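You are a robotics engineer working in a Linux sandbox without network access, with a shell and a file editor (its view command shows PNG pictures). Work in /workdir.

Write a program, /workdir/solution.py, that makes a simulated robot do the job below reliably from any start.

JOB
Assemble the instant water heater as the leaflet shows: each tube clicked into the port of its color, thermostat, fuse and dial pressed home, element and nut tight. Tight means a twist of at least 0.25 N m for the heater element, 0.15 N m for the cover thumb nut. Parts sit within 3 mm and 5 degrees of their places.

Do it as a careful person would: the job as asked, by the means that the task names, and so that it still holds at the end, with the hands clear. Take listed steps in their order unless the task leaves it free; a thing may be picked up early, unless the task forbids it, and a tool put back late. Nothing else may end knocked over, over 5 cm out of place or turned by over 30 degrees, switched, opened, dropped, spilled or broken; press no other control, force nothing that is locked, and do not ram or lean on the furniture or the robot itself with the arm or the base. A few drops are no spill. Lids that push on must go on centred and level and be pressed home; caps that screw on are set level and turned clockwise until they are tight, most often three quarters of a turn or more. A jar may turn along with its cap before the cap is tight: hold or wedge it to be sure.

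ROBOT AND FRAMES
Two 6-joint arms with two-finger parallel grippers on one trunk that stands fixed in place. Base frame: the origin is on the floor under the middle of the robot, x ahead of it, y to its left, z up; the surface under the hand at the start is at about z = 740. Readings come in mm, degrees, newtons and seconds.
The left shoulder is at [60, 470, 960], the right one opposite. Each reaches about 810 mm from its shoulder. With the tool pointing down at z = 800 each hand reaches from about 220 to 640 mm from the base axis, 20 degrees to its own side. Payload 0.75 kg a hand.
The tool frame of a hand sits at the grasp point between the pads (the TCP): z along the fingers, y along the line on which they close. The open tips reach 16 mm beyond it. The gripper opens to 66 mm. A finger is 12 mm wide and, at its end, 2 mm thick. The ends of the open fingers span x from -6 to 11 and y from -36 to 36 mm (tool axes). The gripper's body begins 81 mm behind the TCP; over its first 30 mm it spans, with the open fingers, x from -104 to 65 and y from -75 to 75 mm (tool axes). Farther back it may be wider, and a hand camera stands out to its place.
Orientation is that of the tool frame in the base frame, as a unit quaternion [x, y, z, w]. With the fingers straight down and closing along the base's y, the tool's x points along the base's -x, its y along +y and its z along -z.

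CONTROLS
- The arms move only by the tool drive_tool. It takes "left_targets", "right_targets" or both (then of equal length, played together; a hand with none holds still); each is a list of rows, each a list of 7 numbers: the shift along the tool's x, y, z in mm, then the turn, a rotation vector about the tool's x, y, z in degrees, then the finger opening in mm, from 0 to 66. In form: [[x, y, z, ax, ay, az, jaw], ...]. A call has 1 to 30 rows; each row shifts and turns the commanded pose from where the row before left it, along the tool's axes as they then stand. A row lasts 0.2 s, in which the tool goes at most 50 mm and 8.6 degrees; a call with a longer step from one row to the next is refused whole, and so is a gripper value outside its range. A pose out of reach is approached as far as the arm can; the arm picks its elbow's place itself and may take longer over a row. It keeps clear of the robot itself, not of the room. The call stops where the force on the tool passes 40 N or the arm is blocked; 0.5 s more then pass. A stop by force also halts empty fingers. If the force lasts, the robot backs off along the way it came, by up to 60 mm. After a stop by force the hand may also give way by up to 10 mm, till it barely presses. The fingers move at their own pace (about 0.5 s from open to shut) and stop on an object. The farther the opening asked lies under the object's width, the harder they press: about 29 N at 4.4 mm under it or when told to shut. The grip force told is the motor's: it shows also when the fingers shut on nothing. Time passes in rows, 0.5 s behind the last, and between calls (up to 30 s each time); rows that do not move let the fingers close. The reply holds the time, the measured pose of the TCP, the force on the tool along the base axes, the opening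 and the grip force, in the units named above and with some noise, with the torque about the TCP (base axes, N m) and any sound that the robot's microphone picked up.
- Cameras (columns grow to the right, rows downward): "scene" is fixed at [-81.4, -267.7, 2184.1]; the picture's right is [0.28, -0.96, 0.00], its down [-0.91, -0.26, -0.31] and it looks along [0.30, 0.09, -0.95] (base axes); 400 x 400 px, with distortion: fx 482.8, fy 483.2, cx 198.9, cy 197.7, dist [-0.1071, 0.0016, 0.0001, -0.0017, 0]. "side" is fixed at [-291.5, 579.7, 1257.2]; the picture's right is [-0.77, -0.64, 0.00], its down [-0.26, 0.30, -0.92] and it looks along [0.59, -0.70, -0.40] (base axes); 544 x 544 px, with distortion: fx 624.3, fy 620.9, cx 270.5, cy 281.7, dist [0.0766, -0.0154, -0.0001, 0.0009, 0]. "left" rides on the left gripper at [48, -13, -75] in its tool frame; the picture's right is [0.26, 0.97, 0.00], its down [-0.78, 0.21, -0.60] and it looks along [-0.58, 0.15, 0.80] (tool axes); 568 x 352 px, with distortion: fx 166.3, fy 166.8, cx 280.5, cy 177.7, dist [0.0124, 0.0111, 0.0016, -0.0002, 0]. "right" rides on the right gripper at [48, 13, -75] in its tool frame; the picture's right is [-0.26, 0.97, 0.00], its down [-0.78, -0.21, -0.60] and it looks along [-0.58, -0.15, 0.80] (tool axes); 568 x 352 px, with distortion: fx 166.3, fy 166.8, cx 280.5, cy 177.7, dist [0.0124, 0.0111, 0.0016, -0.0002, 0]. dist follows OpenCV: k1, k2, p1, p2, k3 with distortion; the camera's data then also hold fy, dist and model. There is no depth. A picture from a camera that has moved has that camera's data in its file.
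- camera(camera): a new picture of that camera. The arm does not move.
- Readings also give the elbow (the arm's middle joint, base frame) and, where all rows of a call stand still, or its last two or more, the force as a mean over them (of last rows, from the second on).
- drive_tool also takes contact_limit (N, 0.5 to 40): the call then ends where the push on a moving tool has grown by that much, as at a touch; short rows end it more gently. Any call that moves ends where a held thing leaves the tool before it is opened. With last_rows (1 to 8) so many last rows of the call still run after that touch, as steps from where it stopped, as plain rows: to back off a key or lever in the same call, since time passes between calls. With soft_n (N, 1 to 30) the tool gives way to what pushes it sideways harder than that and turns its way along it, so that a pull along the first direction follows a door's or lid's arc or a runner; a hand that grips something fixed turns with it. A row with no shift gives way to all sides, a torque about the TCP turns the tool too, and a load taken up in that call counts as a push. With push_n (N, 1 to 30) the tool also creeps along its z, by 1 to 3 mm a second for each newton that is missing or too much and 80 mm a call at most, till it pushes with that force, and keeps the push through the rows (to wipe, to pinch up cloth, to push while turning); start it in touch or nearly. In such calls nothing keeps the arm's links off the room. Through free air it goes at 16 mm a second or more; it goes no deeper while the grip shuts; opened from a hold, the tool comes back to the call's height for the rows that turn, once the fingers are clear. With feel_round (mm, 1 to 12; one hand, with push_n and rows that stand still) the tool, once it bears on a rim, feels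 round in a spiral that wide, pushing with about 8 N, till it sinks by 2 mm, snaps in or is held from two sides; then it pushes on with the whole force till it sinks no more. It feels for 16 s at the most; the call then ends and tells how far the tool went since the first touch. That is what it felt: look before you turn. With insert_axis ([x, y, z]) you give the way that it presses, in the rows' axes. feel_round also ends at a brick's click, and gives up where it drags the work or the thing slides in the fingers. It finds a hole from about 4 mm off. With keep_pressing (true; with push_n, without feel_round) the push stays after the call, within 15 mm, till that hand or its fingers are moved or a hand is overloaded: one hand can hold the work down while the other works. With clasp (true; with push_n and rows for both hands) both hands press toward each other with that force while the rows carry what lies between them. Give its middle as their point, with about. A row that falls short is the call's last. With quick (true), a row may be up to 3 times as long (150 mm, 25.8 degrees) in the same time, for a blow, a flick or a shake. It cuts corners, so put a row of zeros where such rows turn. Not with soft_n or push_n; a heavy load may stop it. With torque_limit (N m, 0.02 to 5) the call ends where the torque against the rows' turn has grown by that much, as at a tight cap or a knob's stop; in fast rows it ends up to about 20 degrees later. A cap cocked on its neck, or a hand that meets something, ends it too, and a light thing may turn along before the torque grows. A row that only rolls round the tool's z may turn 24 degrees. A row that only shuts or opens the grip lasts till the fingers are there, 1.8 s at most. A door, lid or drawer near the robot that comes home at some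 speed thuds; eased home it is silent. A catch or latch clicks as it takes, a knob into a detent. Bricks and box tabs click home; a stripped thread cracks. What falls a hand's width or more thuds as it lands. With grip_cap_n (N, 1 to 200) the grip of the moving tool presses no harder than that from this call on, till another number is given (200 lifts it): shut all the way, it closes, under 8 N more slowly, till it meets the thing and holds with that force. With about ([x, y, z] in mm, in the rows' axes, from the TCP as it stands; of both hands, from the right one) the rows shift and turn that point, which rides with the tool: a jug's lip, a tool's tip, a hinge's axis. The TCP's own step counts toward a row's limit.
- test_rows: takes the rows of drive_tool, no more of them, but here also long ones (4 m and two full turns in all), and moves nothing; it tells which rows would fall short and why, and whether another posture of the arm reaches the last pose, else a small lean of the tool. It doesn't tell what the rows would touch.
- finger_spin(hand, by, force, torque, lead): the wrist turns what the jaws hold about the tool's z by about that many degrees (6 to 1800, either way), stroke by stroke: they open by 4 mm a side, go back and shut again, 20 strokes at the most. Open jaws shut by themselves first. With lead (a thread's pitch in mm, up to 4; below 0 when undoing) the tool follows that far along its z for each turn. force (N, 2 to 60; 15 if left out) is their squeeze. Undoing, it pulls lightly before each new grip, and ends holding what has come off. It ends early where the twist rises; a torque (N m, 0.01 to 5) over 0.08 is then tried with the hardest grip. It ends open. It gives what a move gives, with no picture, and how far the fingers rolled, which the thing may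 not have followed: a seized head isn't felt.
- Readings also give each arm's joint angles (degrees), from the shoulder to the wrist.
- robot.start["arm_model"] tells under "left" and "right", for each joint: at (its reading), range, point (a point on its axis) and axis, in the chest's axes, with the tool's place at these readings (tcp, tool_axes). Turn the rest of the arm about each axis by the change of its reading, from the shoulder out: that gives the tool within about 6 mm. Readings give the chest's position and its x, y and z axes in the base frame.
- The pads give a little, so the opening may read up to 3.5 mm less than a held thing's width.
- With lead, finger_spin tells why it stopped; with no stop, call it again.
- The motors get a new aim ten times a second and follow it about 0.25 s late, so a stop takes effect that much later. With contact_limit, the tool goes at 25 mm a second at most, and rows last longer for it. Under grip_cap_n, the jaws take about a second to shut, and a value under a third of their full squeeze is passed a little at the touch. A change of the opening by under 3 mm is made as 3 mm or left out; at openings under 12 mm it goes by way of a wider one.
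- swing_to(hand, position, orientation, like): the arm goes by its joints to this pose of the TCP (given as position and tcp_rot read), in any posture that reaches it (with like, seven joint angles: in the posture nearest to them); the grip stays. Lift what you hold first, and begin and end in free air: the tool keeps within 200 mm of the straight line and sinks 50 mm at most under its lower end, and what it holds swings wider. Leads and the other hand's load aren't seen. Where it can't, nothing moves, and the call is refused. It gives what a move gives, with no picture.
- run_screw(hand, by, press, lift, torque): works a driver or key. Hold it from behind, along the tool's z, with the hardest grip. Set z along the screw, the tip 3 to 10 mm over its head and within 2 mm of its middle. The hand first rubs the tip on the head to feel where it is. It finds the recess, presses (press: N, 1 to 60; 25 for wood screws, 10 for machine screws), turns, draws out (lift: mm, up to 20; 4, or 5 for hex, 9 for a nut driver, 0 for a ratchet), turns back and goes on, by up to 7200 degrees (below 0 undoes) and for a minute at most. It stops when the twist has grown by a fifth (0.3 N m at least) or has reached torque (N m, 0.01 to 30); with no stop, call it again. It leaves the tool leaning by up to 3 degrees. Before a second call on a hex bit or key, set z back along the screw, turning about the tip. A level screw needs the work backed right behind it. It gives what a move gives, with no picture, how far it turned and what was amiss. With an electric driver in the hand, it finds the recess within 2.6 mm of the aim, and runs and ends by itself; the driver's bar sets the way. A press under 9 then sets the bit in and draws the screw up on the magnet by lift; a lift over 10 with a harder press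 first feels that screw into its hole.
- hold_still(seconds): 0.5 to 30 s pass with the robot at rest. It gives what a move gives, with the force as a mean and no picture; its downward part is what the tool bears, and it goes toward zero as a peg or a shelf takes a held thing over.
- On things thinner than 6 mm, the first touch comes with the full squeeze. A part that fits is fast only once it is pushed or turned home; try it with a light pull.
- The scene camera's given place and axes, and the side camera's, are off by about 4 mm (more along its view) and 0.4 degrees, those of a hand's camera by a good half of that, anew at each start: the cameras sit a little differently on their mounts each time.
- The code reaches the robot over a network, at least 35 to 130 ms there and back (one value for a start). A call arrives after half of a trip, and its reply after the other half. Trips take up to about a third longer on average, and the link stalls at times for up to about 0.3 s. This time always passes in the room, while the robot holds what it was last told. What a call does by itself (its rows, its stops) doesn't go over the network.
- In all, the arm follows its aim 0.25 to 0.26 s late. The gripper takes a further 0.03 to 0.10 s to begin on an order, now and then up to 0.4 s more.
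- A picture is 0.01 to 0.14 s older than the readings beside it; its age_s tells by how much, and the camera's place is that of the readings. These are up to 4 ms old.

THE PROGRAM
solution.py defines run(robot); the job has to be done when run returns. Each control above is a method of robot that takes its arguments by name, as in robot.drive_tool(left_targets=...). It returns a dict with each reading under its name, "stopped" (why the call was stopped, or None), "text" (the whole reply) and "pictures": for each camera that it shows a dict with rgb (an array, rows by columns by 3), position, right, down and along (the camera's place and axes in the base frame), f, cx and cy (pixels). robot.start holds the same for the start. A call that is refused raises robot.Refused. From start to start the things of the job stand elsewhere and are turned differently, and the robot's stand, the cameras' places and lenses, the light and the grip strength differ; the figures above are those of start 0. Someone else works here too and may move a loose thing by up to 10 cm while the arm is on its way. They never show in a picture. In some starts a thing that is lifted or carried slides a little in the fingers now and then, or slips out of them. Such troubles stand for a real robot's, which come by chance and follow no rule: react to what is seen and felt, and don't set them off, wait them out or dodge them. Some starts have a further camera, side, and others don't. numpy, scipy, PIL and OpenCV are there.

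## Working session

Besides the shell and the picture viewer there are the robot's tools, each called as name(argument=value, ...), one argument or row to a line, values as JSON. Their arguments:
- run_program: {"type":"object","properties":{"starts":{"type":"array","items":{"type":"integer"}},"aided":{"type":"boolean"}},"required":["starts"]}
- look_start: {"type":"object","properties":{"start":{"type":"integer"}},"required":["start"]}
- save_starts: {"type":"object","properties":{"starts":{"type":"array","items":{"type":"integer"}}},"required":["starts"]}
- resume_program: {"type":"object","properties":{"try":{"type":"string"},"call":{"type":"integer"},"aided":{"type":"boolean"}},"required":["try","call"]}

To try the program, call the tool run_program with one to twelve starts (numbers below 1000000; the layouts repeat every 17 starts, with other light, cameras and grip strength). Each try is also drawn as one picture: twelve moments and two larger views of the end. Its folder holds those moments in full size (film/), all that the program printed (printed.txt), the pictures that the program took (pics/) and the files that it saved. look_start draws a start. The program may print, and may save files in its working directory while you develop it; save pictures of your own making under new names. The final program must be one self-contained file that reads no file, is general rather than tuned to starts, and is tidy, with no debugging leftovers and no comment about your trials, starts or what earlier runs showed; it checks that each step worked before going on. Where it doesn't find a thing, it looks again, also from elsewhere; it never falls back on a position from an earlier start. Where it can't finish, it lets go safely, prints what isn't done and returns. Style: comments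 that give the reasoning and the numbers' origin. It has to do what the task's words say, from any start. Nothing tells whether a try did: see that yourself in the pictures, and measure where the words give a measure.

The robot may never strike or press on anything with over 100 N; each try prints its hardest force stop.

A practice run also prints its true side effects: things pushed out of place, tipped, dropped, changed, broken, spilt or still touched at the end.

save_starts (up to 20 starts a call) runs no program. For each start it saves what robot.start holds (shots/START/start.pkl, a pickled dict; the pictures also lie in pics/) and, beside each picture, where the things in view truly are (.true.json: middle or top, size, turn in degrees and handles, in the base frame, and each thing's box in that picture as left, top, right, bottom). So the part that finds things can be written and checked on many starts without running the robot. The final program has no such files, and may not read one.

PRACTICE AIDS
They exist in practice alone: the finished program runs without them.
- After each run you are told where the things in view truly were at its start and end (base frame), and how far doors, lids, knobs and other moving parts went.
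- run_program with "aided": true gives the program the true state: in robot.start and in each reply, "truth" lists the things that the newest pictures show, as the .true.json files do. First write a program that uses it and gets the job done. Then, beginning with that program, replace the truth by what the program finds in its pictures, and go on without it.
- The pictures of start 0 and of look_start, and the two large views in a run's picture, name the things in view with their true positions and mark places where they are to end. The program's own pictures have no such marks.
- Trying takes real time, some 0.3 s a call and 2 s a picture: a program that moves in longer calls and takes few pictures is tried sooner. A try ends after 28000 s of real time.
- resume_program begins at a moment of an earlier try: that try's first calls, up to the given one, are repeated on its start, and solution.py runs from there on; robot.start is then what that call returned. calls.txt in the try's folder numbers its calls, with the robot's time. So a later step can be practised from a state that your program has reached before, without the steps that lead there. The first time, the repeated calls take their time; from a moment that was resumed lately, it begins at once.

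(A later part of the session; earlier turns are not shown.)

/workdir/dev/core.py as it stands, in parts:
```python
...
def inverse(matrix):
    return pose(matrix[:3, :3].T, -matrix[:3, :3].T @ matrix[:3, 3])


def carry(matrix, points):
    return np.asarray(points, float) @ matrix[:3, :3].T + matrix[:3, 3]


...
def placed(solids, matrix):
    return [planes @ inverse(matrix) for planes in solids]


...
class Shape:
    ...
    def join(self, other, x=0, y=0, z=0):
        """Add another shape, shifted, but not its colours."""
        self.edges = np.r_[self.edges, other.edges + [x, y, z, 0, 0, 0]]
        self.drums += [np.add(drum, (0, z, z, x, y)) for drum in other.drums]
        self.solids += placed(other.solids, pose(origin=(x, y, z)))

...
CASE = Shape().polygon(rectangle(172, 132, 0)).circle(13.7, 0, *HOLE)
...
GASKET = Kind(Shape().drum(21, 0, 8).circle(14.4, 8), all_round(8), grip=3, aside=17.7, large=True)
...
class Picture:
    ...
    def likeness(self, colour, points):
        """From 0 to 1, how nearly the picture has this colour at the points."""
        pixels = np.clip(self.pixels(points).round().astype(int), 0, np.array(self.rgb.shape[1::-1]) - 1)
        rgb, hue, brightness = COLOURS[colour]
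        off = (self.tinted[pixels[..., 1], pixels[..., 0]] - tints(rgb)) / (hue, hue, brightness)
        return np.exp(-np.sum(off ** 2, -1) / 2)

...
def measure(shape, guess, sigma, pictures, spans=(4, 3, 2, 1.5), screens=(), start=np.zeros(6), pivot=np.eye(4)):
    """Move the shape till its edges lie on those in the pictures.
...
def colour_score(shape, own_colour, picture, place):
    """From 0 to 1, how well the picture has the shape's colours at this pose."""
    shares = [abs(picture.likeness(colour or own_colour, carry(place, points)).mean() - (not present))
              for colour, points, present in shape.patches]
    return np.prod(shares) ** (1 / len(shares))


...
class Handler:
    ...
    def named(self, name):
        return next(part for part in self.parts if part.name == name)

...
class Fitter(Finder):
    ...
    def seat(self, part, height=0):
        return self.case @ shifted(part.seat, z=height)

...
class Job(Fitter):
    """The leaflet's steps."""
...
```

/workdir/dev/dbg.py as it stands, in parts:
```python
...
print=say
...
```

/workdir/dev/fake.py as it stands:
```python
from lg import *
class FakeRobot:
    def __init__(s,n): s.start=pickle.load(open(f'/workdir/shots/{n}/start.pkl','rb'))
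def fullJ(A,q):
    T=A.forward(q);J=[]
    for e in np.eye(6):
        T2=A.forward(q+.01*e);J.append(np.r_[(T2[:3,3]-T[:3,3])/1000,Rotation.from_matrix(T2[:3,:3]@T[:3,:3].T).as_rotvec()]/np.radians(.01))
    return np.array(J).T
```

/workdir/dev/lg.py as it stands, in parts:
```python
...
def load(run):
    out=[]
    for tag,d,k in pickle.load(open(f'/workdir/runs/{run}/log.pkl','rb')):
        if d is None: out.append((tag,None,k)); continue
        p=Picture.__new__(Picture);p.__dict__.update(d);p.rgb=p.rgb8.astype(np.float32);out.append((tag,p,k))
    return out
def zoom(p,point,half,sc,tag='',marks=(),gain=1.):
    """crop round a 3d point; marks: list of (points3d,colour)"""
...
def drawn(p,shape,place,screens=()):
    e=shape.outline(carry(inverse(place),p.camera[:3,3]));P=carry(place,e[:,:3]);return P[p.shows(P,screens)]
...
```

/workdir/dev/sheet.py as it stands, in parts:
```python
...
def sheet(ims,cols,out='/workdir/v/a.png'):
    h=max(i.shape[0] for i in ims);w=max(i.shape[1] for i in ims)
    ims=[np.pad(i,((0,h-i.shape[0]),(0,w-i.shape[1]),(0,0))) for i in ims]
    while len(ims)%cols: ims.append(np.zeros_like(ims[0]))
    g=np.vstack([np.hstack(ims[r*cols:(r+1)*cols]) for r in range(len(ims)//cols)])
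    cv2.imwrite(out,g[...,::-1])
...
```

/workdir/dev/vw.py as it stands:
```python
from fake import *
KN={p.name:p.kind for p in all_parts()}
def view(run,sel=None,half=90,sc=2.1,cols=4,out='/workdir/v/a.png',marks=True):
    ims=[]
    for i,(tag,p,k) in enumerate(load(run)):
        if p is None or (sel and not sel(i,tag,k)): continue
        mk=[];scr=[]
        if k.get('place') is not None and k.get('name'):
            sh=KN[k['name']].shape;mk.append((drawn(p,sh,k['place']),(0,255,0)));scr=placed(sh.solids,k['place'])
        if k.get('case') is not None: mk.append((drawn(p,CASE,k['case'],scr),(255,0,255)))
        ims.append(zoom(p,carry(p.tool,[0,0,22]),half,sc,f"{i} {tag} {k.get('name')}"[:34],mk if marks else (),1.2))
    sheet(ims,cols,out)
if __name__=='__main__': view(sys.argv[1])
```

View /workdir/v/a.png

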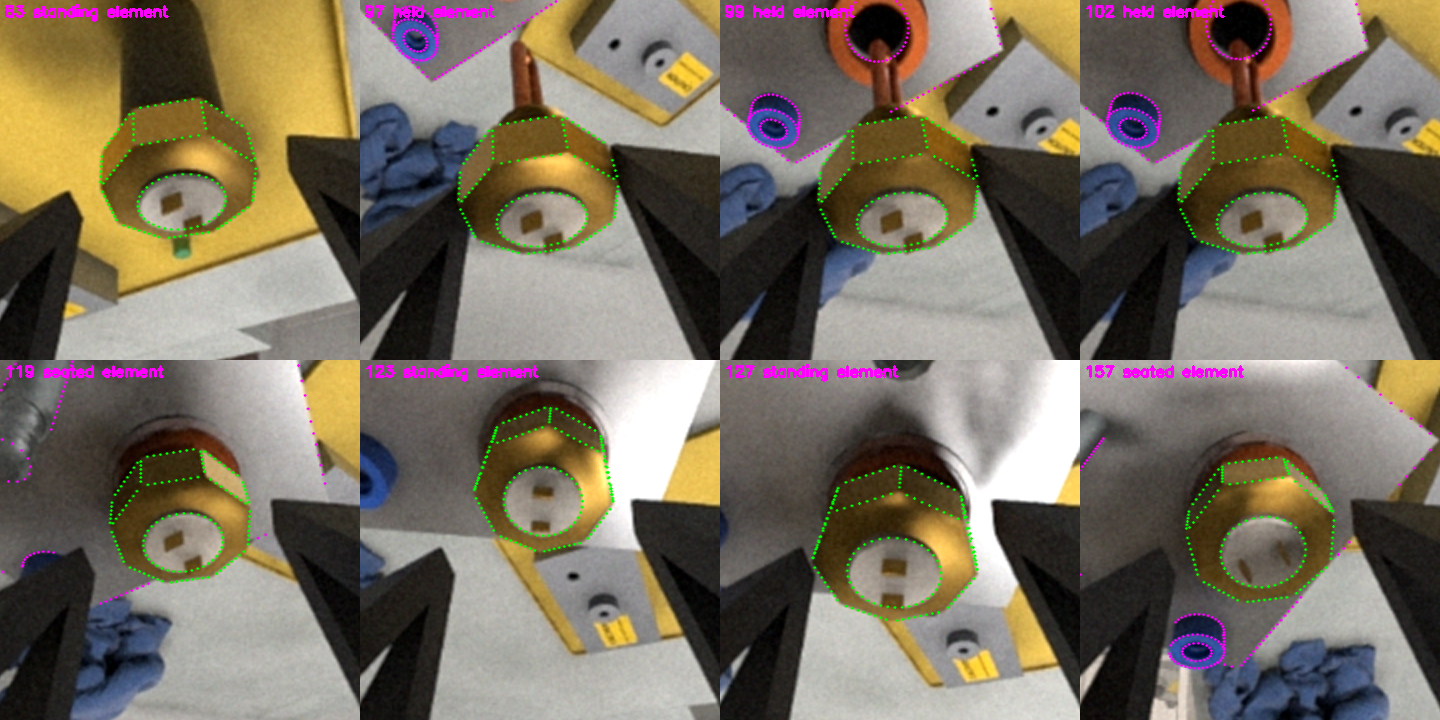

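```bash
cd /workdir/dev; cat > t29.py <<'E'
from fake import *
import glob,os
sink=[]
for d in sorted(sum((glob.glob(f'../runs/{r}_start*') for r in sys.argv[1:]),[])):
    run=os.path.basename(d);L=load(run);out=run[9:]+':';case=None;prev=None
    S={'element':[],'thumb nut':[]}
    for i,(tag,p,k) in enumerate(L):
        if k.get('case') is not None: case=k['case']
        if tag=='stroke': S[k['name']].append((k['turned'],k['z']-case[2,3]-(9 if k['name']=='element' else 53),k['torques']))
        if tag=='grip' and prev and k['open']<prev['open']-3 and k['gf']>5: sink.append((k['tool']-prev['tool'])[2,3])
        if 'tool' in k: prev=k
    for n,s in S.items():
        if s: z=np.array([x[1] for x in s]);out+='  %s %4d n%2d z %4.1f %4.1f last %4.1f %-16s'%(n[:3],s[-1][0],len(s),z.min(),z.max(),z[-1],' '.join(map(str,s[-1][2][-4:])))
    print(out,flush=True)
print(np.percentile(sink,[0,1,5,25,50,75,95,99,100]).round(1),len(sink))
E
python3 t29.py 031 033
```

```text
22:  ele 1107 n 9 z -1.5  1.1 last -1.5 17 15 14 61       thu 2200 n11 z -2.6  1.4 last -0.6 9 14 11 35      
23:  ele 1091 n10 z -2.1  1.1 last  0.9 21 24 19 70       thu 2180 n11 z -2.2  0.6 last -0.7 11 18 10 40     
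24:  ele 1091 n10 z -2.2  0.6 last -1.8 17 16 21 59       thu 2200 n11 z -3.4  2.7 last  1.1 17 10 35 37     
26:  ele 1110 n10 z -2.0  1.5 last  0.8 18 17 19 54       thu 2240 n12 z -3.2  1.3 last -3.2 27 21 30 59     
27:  ele 1089 n 9 z -2.4  1.3 last  1.3 14 14 17 55       thu 2200 n11 z -2.5  1.6 last -2.5 8 13 13 36      
28:  ele 1102 n10 z -2.0  0.8 last -0.8 16 10 21 57       thu 2180 n11 z -1.5  1.2 last  0.8 11 13 21 53     
34:  ele 1091 n10 z -2.2  0.3 last -0.2 18 15 17 63       thu 2200 n11 z -1.8  0.3 last -0.0 7 9 24 52       
35:  ele 1107 n 9 z -2.8  1.4 last  1.4 12 12 14 60       thu 2240 n12 z -1.9  1.2 last  1.0 22 26 33 52     
36:  ele 1083 n10 z -1.8 -0.1 last -1.2 7 25 25 61        thu 2200 n11 z -1.8  1.1 last -0.6 16 14 32 67     
37:  ele 1120 n24 z -2.8  4.9 last  3.9 22 24 27 69       thu 2240 n12 z -2.6 -0.7 last -1.0 10 31 29 62     
38:  ele 1107 n 9 z -1.0  1.3 last  0.8 12 18 40 92       thu 2240 n12 z -3.2  0.3 last -0.7 20 32 34 68     
39:  ele 1089 n 9 z -2.4  0.4 last -2.4 15 18 15 66       thu 2180 n11 z -1.3  1.5 last -0.1 14 13 16 39     
35:  ele 1089 n 9 z -2.4  1.2 last -0.1 19 16 13 72       thu 2200 n11 z -1.9  1.0 last -1.9 12 13 33 46     
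40:  ele 1091 n10 z -2.1  1.7 last -0.7 19 18 15 62       thu 2200 n11 z -2.4 -0.2 last -1.7 20 21 36 50     
41:  ele 1102 n10 z -2.2 -0.5 last -1.2 16 13 17 95       thu 2180 n11 z -2.2  4.2 last  2.0 10 16 27 56     
42:  ele 1107 n 9 z -2.4  1.2 last -0.6 12 15 18 89       thu 2180 n11 z -2.2  0.4 last -0.8 11 12 13 41     
43:  ele 1091 n10 z -2.5  0.4 last -1.0 20 16 16 50       thu 2240 n12 z -2.2  0.6 last -0.3 28 16 24 57     
44:  ele 1089 n 9 z -1.7  1.1 last -1.1 13 15 14 50       thu 2220 n12 z -1.7  1.6 last -1.7 12 22 26 36     
45:  ele 1102 n10 z -2.6  0.2 last -1.6 18 15 15 85       thu 2200 n11 z -1.8  1.0 last -1.5 12 14 32 60     
46:  ele 1089 n 9 z -2.2  0.8 last  0.8 17 16 16 76       thu 2200 n11 z -2.1  0.5 last -2.0 12 13 30 33     
52:  ele 1107 n 9 z -2.3  1.2 last -1.6 26 17 33 50       thu 2200 n11 z -1.9  2.0 last -1.9 17 14 31 47     
54:  ele  120 n 2 z -5.1 -2.3 last -5.1 24 17 18 56     
55:  ele 1089 n 9 z -1.6  1.2 last  0.8 15 17 14 103      thu 2200 n11 z -2.6  2.7 last -1.2 16 16 30 63     
56:  ele 1089 n 9 z -2.8  0.8 last  0.8 14 15 16 59       thu 2180 n11 z -2.0  0.3 last -2.0 9 11 16 53      
[-3.9 -1.4 -0.9 -0.2 -0.1  0.1  0.5  1.1  3.4] 901
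```

```bash
cd /workdir/dev; cat > t30.py <<'E'
from vw import *
ims=[]
for run,n in (('033_start55',8),('031_start38',4),('033_start52',4)):
    L=load(run);c=0
    for i,(tag,p,k) in enumerate(L):
        if tag in('seated','unseated') and k['name']=='gasket' and c<n:
            c+=1;H=Job(FakeRobot(0));H.case=k['case'];g=H.named('gasket');seat=H.seat(g)
            m=measure(GASKET.shape,seat,(2,2,.3,.3,.3,8),[p],screens=placed(CASE.solids,H.case))
            cs=colour_score(GASKET.shape,None,p,m.place)
            lk=[round(float(p.likeness(cc,carry(m.place,pts)).mean()),2) for cc,pts,_ in GASKET.shape.patches]
            print(run,i,tag,'s%.2f n%d'%(m.support,m.count),(inverse(seat)@m.place)[:3,3].round(1),'col %.2f'%cs,lk)
            ims.append(zoom(p,seat[:3,3],60,3,f"{run[9:]} {i} {tag}",[(drawn(p,GASKET.shape,seat),(0,255,0))],1.2))
sheet(ims,4,'/workdir/v/a.png')
E
python3 t30.py
```

```text
033_start55 70 unseated s0.86 n69 [1.5 1.4 0.2] col 0.63 [0.4, 0.0]
033_start55 88 seated s0.87 n70 [1.4 1.2 0.2] col 0.61 [0.38, 0.0]
033_start55 92 unseated s0.47 n98 [-0.3 -0.1  0. ] col 0.73 [0.54, 0.0]
033_start55 95 unseated s0.65 n123 [3.  1.7 0. ] col 0.95 [0.9, 0.0]
033_start55 97 unseated s0.61 n123 [2.4 2.1 0. ] col 0.91 [0.83, 0.0]
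033_start55 99 unseated s0.63 n123 [ 2.7  1.4 -0. ] col 0.98 [0.95, 0.0]
033_start55 129 seated s0.75 n77 [-0.8 -0.8  0.2] col 0.60 [0.36, 0.0]
033_start55 133 seated s0.66 n93 [-0.9  0.3 -0.2] col 0.67 [0.44, 0.0]
031_start38 76 seated s0.66 n65 [0.  1.8 0.1] col 0.53 [0.28, 0.0]
031_start38 80 unseated s0.87 n98 [0.7 2.  0.1] col 0.64 [0.41, 0.0]
031_start38 83 unseated s0.67 n123 [0.7 2.  0. ] col 0.95 [0.9, 0.0]
031_start38 85 unseated s0.65 n124 [0.1 2.2 0.1] col 0.87 [0.76, 0.0]
033_start52 78 unseated s0.38 n73 [-0.5  0.2 -0. ] col 0.67 [0.45, 0.0]
033_start52 93 unseated s0.37 n70 [ 0.8  0.8 -0.1] col 0.66 [0.44, 0.0]
033_start52 110 unseated s0.41 n73 [-0.3  0.9 -0. ] col 0.67 [0.45, 0.0]
033_start52 125 seated s0.76 n68 [ 0.  -0.4  0. ] col 0.66 [0.43, 0.0]
```

View /workdir/v/a.png

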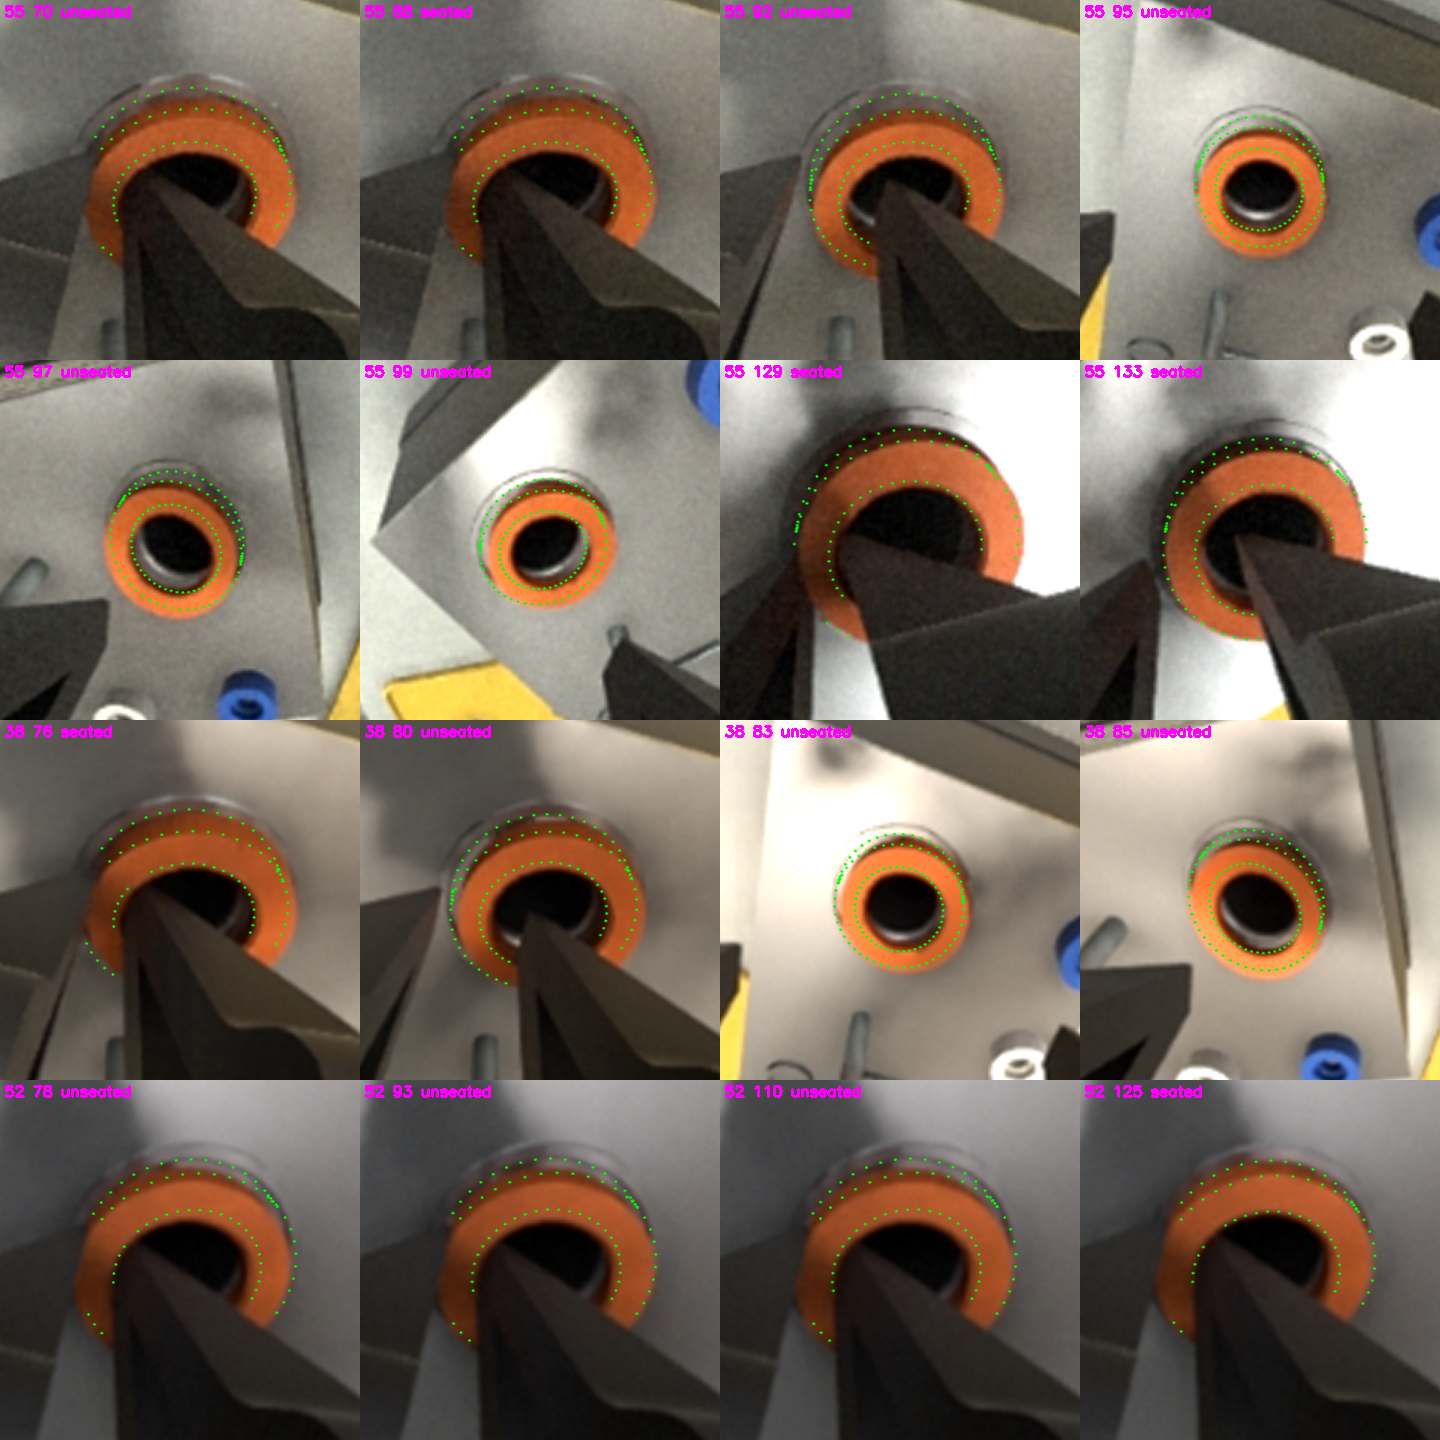

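```bash
cd /workdir; ls; wc -l src/*; cat dev/mk.sh; cat src/a_geom.py src/b_parts.py
```

```text
__pycache__
dev
old
pics
runs
shots
solution.py
src
start0
v
  207 src/a_geom.py
  120 src/b_parts.py
  178 src/c_see.py
  324 src/d_arm.py
  303 src/f_hands.py
  222 src/g_find.py
  274 src/h_steps.py
  186 src/i_job.py
 1814 total
#!/bin/bash
cd /workdir
if [ "$1" = final ]; then cat src/[a-z]_*.py > solution.py; else cat src/[a-z]_*.py dev/dbg.py dev/${1:-exp}.py > solution.py; fi
python3 -m py_compile solution.py && cat src/[a-z]_*.py > dev/core.py
import collections
import dataclasses
import functools
import itertools
import re

import cv2
import numpy as np
from scipy.optimize import least_squares
from scipy.spatial import ConvexHull
from scipy.spatial.transform import Rotation


class Trouble(Exception):
    """A step did not work; the text says what was seen or felt."""


class Stopped(Trouble):
    """The robot ended a move early."""


class GivenUp(Exception):
    """A step failed every time it was tried."""


# ---------------------------------------------------------------- poses
# Poses are 4 x 4 matrices in mm; angles are in degrees throughout.

def pose(axes=np.eye(3), origin=(0, 0, 0)):
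    matrix = np.eye(4)
    matrix[:3, :3], matrix[:3, 3] = axes, origin
    return matrix


def inverse(matrix):
    return pose(matrix[:3, :3].T, -matrix[:3, :3].T @ matrix[:3, 3])


def carry(matrix, points):
    return np.asarray(points, float) @ matrix[:3, :3].T + matrix[:3, 3]


def about_y(angle):
    c, s = np.cos(np.radians(angle)), np.sin(np.radians(angle))
    return np.array([[c, 0, s], [0, 1, 0], [-s, 0, c]])


def about_z(angle):
    c, s = np.cos(np.radians(angle)), np.sin(np.radians(angle))
    return np.array([[c, -s, 0], [s, c, 0], [0, 0, 1]])


def upright(origin, yaw=0):
    return pose(about_z(yaw), origin)


def shifted(matrix, x=0, y=0, z=0):
    return pose(matrix[:3, :3], matrix[:3, 3] + [x, y, z])


def from_twist(twist):
    """The pose of a shift and a rotation vector."""
    return pose(cv2.Rodrigues(np.radians(np.array(twist[3:], float)))[0], twist[:3])


def to_twist(matrix):
    return np.r_[matrix[:3, 3], Rotation.from_matrix(matrix[:3, :3]).as_rotvec(degrees=True)]


def heading(vector):
    return np.degrees(np.arctan2(vector[1], vector[0]))


def wrapped(angle, period=360):
    return (angle + period / 2) % period - period / 2


def tool_axes(yaw, lean=0):
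    """Fingers down with the camera on the side opposite to `yaw`; `lean` swings the
    fingertips toward `yaw`. The closing line stays level, so a held part stays upright."""
    return about_z(yaw) @ about_y(180 - lean)


# ---------------------------------------------------------------- shapes

def ring(radius, z, x=0, y=0, count=None, start=0):
    """Points round a level circle, about 2 mm apart unless a count is given."""
    count = count or int(np.clip(np.pi * radius, 16, 48))
    angles = np.radians(start + np.arange(count) * 360 / count)
    return np.c_[x + radius * np.cos(angles), y + radius * np.sin(angles), np.full(count, z)]


def arc(points, x, y):
    """Points of a level circle round x and y, with their directions."""
    tangents = np.cross([0, 0, 1], points - [x, y, 0])
    return np.c_[points, tangents / np.linalg.norm(tangents[0])]


def rectangle(length, width, z, x=0, y=0):
    return np.array([[x + a * length / 2, y + b * width / 2, z] for a, b in ((1, 1), (-1, 1), (-1, -1), (1, -1))])


def segment(start, end, spacing=2.0):
    """Points and directions along a straight edge, clear of its corners."""
    start, way = np.array(start, float), np.subtract(end, start)
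    length = np.linalg.norm(way)
    count = int(np.clip(length / spacing, 2, 40))
    shares = (np.arange(count) + 1) / (count + 1)
    return np.c_[start + shares[:, None] * way, np.tile(way / length, (count, 1))]


def solid(points):
    """The convex hull of points as planes (normal, offset); inside is negative."""
    return np.unique(ConvexHull(points).equations.round(6), axis=0)


def box(length, width, foot, top, x=0, y=0):
    return solid(np.r_[rectangle(length, width, foot, x, y), rectangle(length, width, top, x, y)])


def clearance(points, solids):
    """Each point's distance from the nearest solid (never too large)."""
    return np.min([(points @ planes[:, :3].T + planes[:, 3]).max(1) for planes in solids], 0)


def placed(solids, matrix):
    return [planes @ inverse(matrix) for planes in solids]


def screened(points, eye, solids, margin):
    """Which points have one of the solids, grown by `margin`, between them and the eye."""
    hidden = np.zeros(len(points), bool)
    for planes in solids:
        height = points @ planes[:, :3].T + planes[:, 3] - margin
        slope = (eye - points) @ planes[:, :3].T
        crossing = -height / np.where(np.abs(slope) < 1e-9, 1e-9, slope)
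        enters = np.where(slope < 0, crossing, 0).max(1)
        leaves = np.where(slope >= 0, crossing, 1).min(1)
        hidden |= np.maximum(enters, 0) < np.minimum(leaves, 1)
    return hidden


class Shape:
    """A thing's edges (to measure it), solids (what it hides) and colours (to find it)."""

    def __init__(self):
        self.edges = np.zeros((0, 6))
        self.drums, self.solids, self.patches = [], [], []
        self.corners = np.zeros((0, 3))

    def circle(self, radius, z, x=0, y=0):
        self.edges = np.r_[self.edges, arc(ring(radius, z, x, y), x, y)]
        return self

    def polygon(self, corners):
        sides = [segment(a, b) for a, b in zip(corners, np.roll(corners, -1, 0))]
        self.edges = np.vstack([self.edges] + sides)
        return self

    def drum(self, radius, foot, top, x=0, y=0, rims=(True, True)):
        """An upright cylinder; `rims` tells whether its foot and its top show as edges."""
        for z in itertools.compress((foot, top), rims):
            self.circle(radius, z, x, y)
        self.drums.append((radius, foot, top, x, y))
        return self.hull(np.r_[ring(radius, foot, x, y, 20), ring(radius, top, x, y, 20)])

    def prism(self, corners, foot, with_foot=True):
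        below = corners * [1, 1, 0] + [0, 0, foot]
        self.polygon(corners)
        if with_foot:
            self.polygon(below)
            self.edges = np.vstack([self.edges] + [segment(a, b) for a, b in zip(corners, below)])
        return self.hull(np.r_[corners, below])

    def hull(self, corners):
        self.solids.append(solid(corners))
        self.corners = np.r_[self.corners, corners]
        return self

    def patch(self, colour, points, around=None):
        """Points that have this colour, and points around them that have not."""
        self.patches.append((colour, np.array(points, float), True))
        if around is not None:
            self.patches.append((colour, around, False))
        return self

    def join(self, other, x=0, y=0, z=0):
        """Add another shape, shifted, but not its colours."""
        self.edges = np.r_[self.edges, other.edges + [x, y, z, 0, 0, 0]]
        self.drums += [np.add(drum, (0, z, z, x, y)) for drum in other.drums]
        self.solids += placed(other.solids, pose(origin=(x, y, z)))

    def outline(self, eye):
        """The edge points, with their directions, that the thing shows to this eye."""
        edges = [self.edges]
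        for radius, foot, top, x, y in self.drums:
            towards = eye[:2] - [x, y]
            if np.hypot(*towards) > 2 * radius and top - foot > 4:
                spread, slender = np.degrees(np.arccos(radius / np.hypot(*towards))), top - foot > 15 * radius
                for side in (-spread, spread):
                    low = ring(radius, foot, x, y, 1, heading(towards) + side)[0]
                    edges.append(segment(low, low + [0, 0, top - foot], 8.5 if slender else 2))
                if slender:
                    # Long sides tell little of where a stem ends, so the near third of its foot counts more than they do.
                    edges.append(arc(ring(radius, foot, x, y, 63, heading(towards) - 60)[:22], x, y))
        edges = np.vstack(edges)
        return edges[~screened(edges[:, :3], eye, self.solids, -0.15)]


# ---------------------------------------------------------------- the things
# Sizes are measured in close-up pictures. A part's frame is the middle of its foot, the
# case's frame the middle of its top plate, with the ports along +y.
PORTS = {"blue": (-55, 48), "white": (0, 48), "red": (55, 48)}
HOLE, STUD, BRACKET, FUSE_RING = (-47, -20), (6, -20), (52, -5), (52, -43)
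TABLE, TRAY, PLATE = 740, 744, 880
STAND_TOP, STAND_FRONT = 833, 195

CASE = Shape().polygon(rectangle(172, 132, 0)).circle(13.7, 0, *HOLE)
CASE.drum(4, 0, 47, *STUD, rims=(False, False)).circle(3.1, 57.5, *STUD)
for _port in PORTS.values():
    CASE.drum(12, 0, 11.8, *_port).circle(6.4, 11.8, *_port)
CASE_BULK = [box(174, 134, TABLE - PLATE, 0), box(8, 8, 0, 58, *STUD), box(134, 24, 0, 12, 0, 48)]


@dataclasses.dataclass(eq=False)
class Kind:
    """A sort of part."""

    shape: Shape
    widths: dict            # its width between the pads for each way they may lie on it
    grip: float             # the fingertips' height over its foot
    aside: float = 0        # how far from its axis it is gripped
    ledge: float = 0        # the height of what the fingertips land on beside it; None if on nothing
    perch: float = 0        # how high its holder keeps it
    sunk: float = 0         # how much of it the holder hides
    draw: float = 6         # how far it is lifted straight out of its holder
    period: int = 0         # the turn after which it looks the same; 0 if it is round
    large: bool = False     # a picture shows its distance and tilt better than the arm's readings tell them
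    keyed: bool = False     # its turn in the seat matters
    face: tuple = None      # the height and the opening at which the fingertips can press on its top
    clicks: bool = False    # it is heard going home
    twist: float = 0        # the torque (N m) at which its thread is tight

    @property
    def top(self):
        return self.shape.corners[:, 2].max()

    def holder(self, place):
        return placed([box(40, 40, -9, self.sunk)], place) if self.sunk else []


def all_round(width):
    return dict.fromkeys(range(0, 360, 15), width)


HOUSING = Kind(CASE, {}, grip=0, period=360)
# The gasket would squash across its middle, so it is taken by its wall.
GASKET = Kind(Shape().drum(21, 0, 8).circle(14.4, 8), all_round(8), grip=3, aside=17.7, large=True)
ELEMENT = Kind(Shape().prism(ring(21.8, 83, count=8), 70).circle(11.9, 86),
               all_round(44), grip=71, ledge=None, perch=3, draw=80, period=45, large=True, twist=0.25)
THERMOSTAT = Kind(Shape().prism(rectangle(29, 21.5, 20), 0).drum(4.2, 20, 35.7).drum(3, 35.7, 44.5, rims=(False, True)),
                  {0: 22, 90: 30, 180: 22, 270: 30}, grip=7, period=180, keyed=True, face=(20, 15), clicks=True)
FUSE = Kind(Shape().drum(7.3, 0, 15.8, rims=(False, True)).circle(7.7, 1.7), all_round(15), grip=7, face=(16, 0), clicks=True)
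COLLET = Kind(Shape().drum(10.05, 6, 14).circle(5.65, 14).circle(4.3, 12.5), all_round(20), grip=8, draw=12, face=(14, 12))
COVER = Kind(Shape().prism(rectangle(162, 86, 35, -6), 0).drum(15, 35, 49).circle(4.8, 49)
             .circle(5.3, 35, 46, 15).polygon(rectangle(52.5, 36, 35, -52.3)),
             all_round(30), grip=38, ledge=35, period=360, large=True, keyed=True)
NUT = Kind(Shape().drum(12.35, 3, 10.9).circle(3.45, 11.8), all_round(25), grip=4, twist=0.15)
DIAL = Kind(Shape().drum(14.9, 0, 13.6).circle(10.9, 14.9).circle(8, 14.9),
            all_round(30), grip=4, face=(14, 12), clicks=True)
TUBE = Kind(Shape().drum(7, 70, 99, rims=(True, False)).circle(6.4, 100).circle(3.85, 100).drum(4.05, 0, 70, rims=(True, False)),
            all_round(14), grip=76, ledge=None, sunk=32, draw=40, large=True, face=(100, 0), clicks=True)

# The first two patches of each thing are round, so they can be looked for before its turn is known.
CASE.patch("red", ring(9.2, 11.8, *PORTS["red"], 6), ring(22, 6, *PORTS["red"], 8))
CASE.patch("blue", ring(9.2, 11.8, *PORTS["blue"], 6), ring(22, 6, *PORTS["blue"], 8))
GASKET.shape.patch("orange", ring(17.7, 8, count=8), np.r_[ring(29, 4, count=8), ring(6, 4, count=4)])
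ELEMENT.shape.patch("ivory", ring(7, 86, count=6), ring(18, 83, count=8)).patch("brass", ring(17, 83, count=8))
THERMOSTAT.shape.patch("brown", ring(8.5, 20, count=8), ring(27, 12, count=8))
FUSE.shape.patch("green", ring(3.5, 15.8, count=6), ring(16, 9, count=8))
COLLET.shape.patch("grey", ring(8, 14, count=8)).patch("black", ring(1.5, 13, count=4))
COVER.shape.patch("black", ring(1.5, 49, count=4)).patch("silver", ring(10, 49, count=8))
COVER.shape.patch("yellow", rectangle(40, 26, 35, -52.3), rectangle(64, 50, 35, -52.3))
COVER.shape.patch("silver", np.r_[rectangle(40, 66, 35, 42), rectangle(70, 66, 35, -42)])
NUT.shape.patch("charcoal", ring(8.5, 11, count=8), ring(20, 6, count=8))
DIAL.shape.patch("ivory", ring(4, 14.9, count=6)).patch("pink", ring(9.5, 14.9, count=8), ring(22, 8, count=8))
# A tube has its own colour and stands in a black sleeve.
TUBE.shape.patch(None, np.r_[ring(5.2, 100, count=6), ring(3, 86, count=4), ring(1, 60, count=2)])
TUBE.shape.patch("black", ring(2, 14, count=4), ring(20, 0, count=8))


class Part:
    """One part. Its seat lies at `spot` on the case, its foot `home` above the plate when it is
    in. It first meets the seat `entry` higher than that and slides in freely down to `rest`.
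    It goes `onto` another part that lies loose till then. `place` is where it was last seen."""

    def __init__(self, name, kind, spot, home, entry, rest, onto=None, colour=None):
        self.name, self.kind, self.onto, self.colour = name, kind, onto, colour
        self.seat, self.entry, self.rest = upright((*spot, home)), entry, rest
        self.place = self.last_seen = None
        # It stands in its seat; it can no longer be taken out; it has clicked or is tight.
        self.fitted = self.caught = self.fast = False
        self.regrips = 0

    @property
    def found_again(self):
        """Whether it was missed at close range, and a new search led back to the same place."""
        return self.last_seen is not None and np.hypot(*(self.place[:3, 3] - self.last_seen)[:2]) < 12

    def lose(self):
        if self.place is not None and not self.fitted:
            self.place, self.last_seen = None, self.place[:3, 3]


def all_parts():
    """The parts in the leaflet's order."""
    gasket, cover = Part("gasket", GASKET, HOLE, 0, 3, 0), Part("cover", COVER, STUD, 0, 24, 0)
    collets = {colour: Part(f"collet for the {colour} port", COLLET, spot, 5.8, 6, 1.8) for colour, spot in PORTS.items()}
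    return [gasket,
            Part("element", ELEMENT, HOLE, -62, 70, 5, gasket),
            Part("thermostat", THERMOSTAT, BRACKET, 0, 3.5, 0.5),
            Part("fuse", FUSE, FUSE_RING, 0, 3, 0.5),
            *collets.values(),
            cover,
            Part("thumb nut", NUT, STUD, 49, 8.5, 5, cover),
            Part("dial", DIAL, BRACKET, 36, 9, 7.5),
            *[Part(f"{colour} tube", TUBE, spot, 0, 19.8, 2.5, collets[colour], colour) for colour, spot in PORTS.items()]]
```

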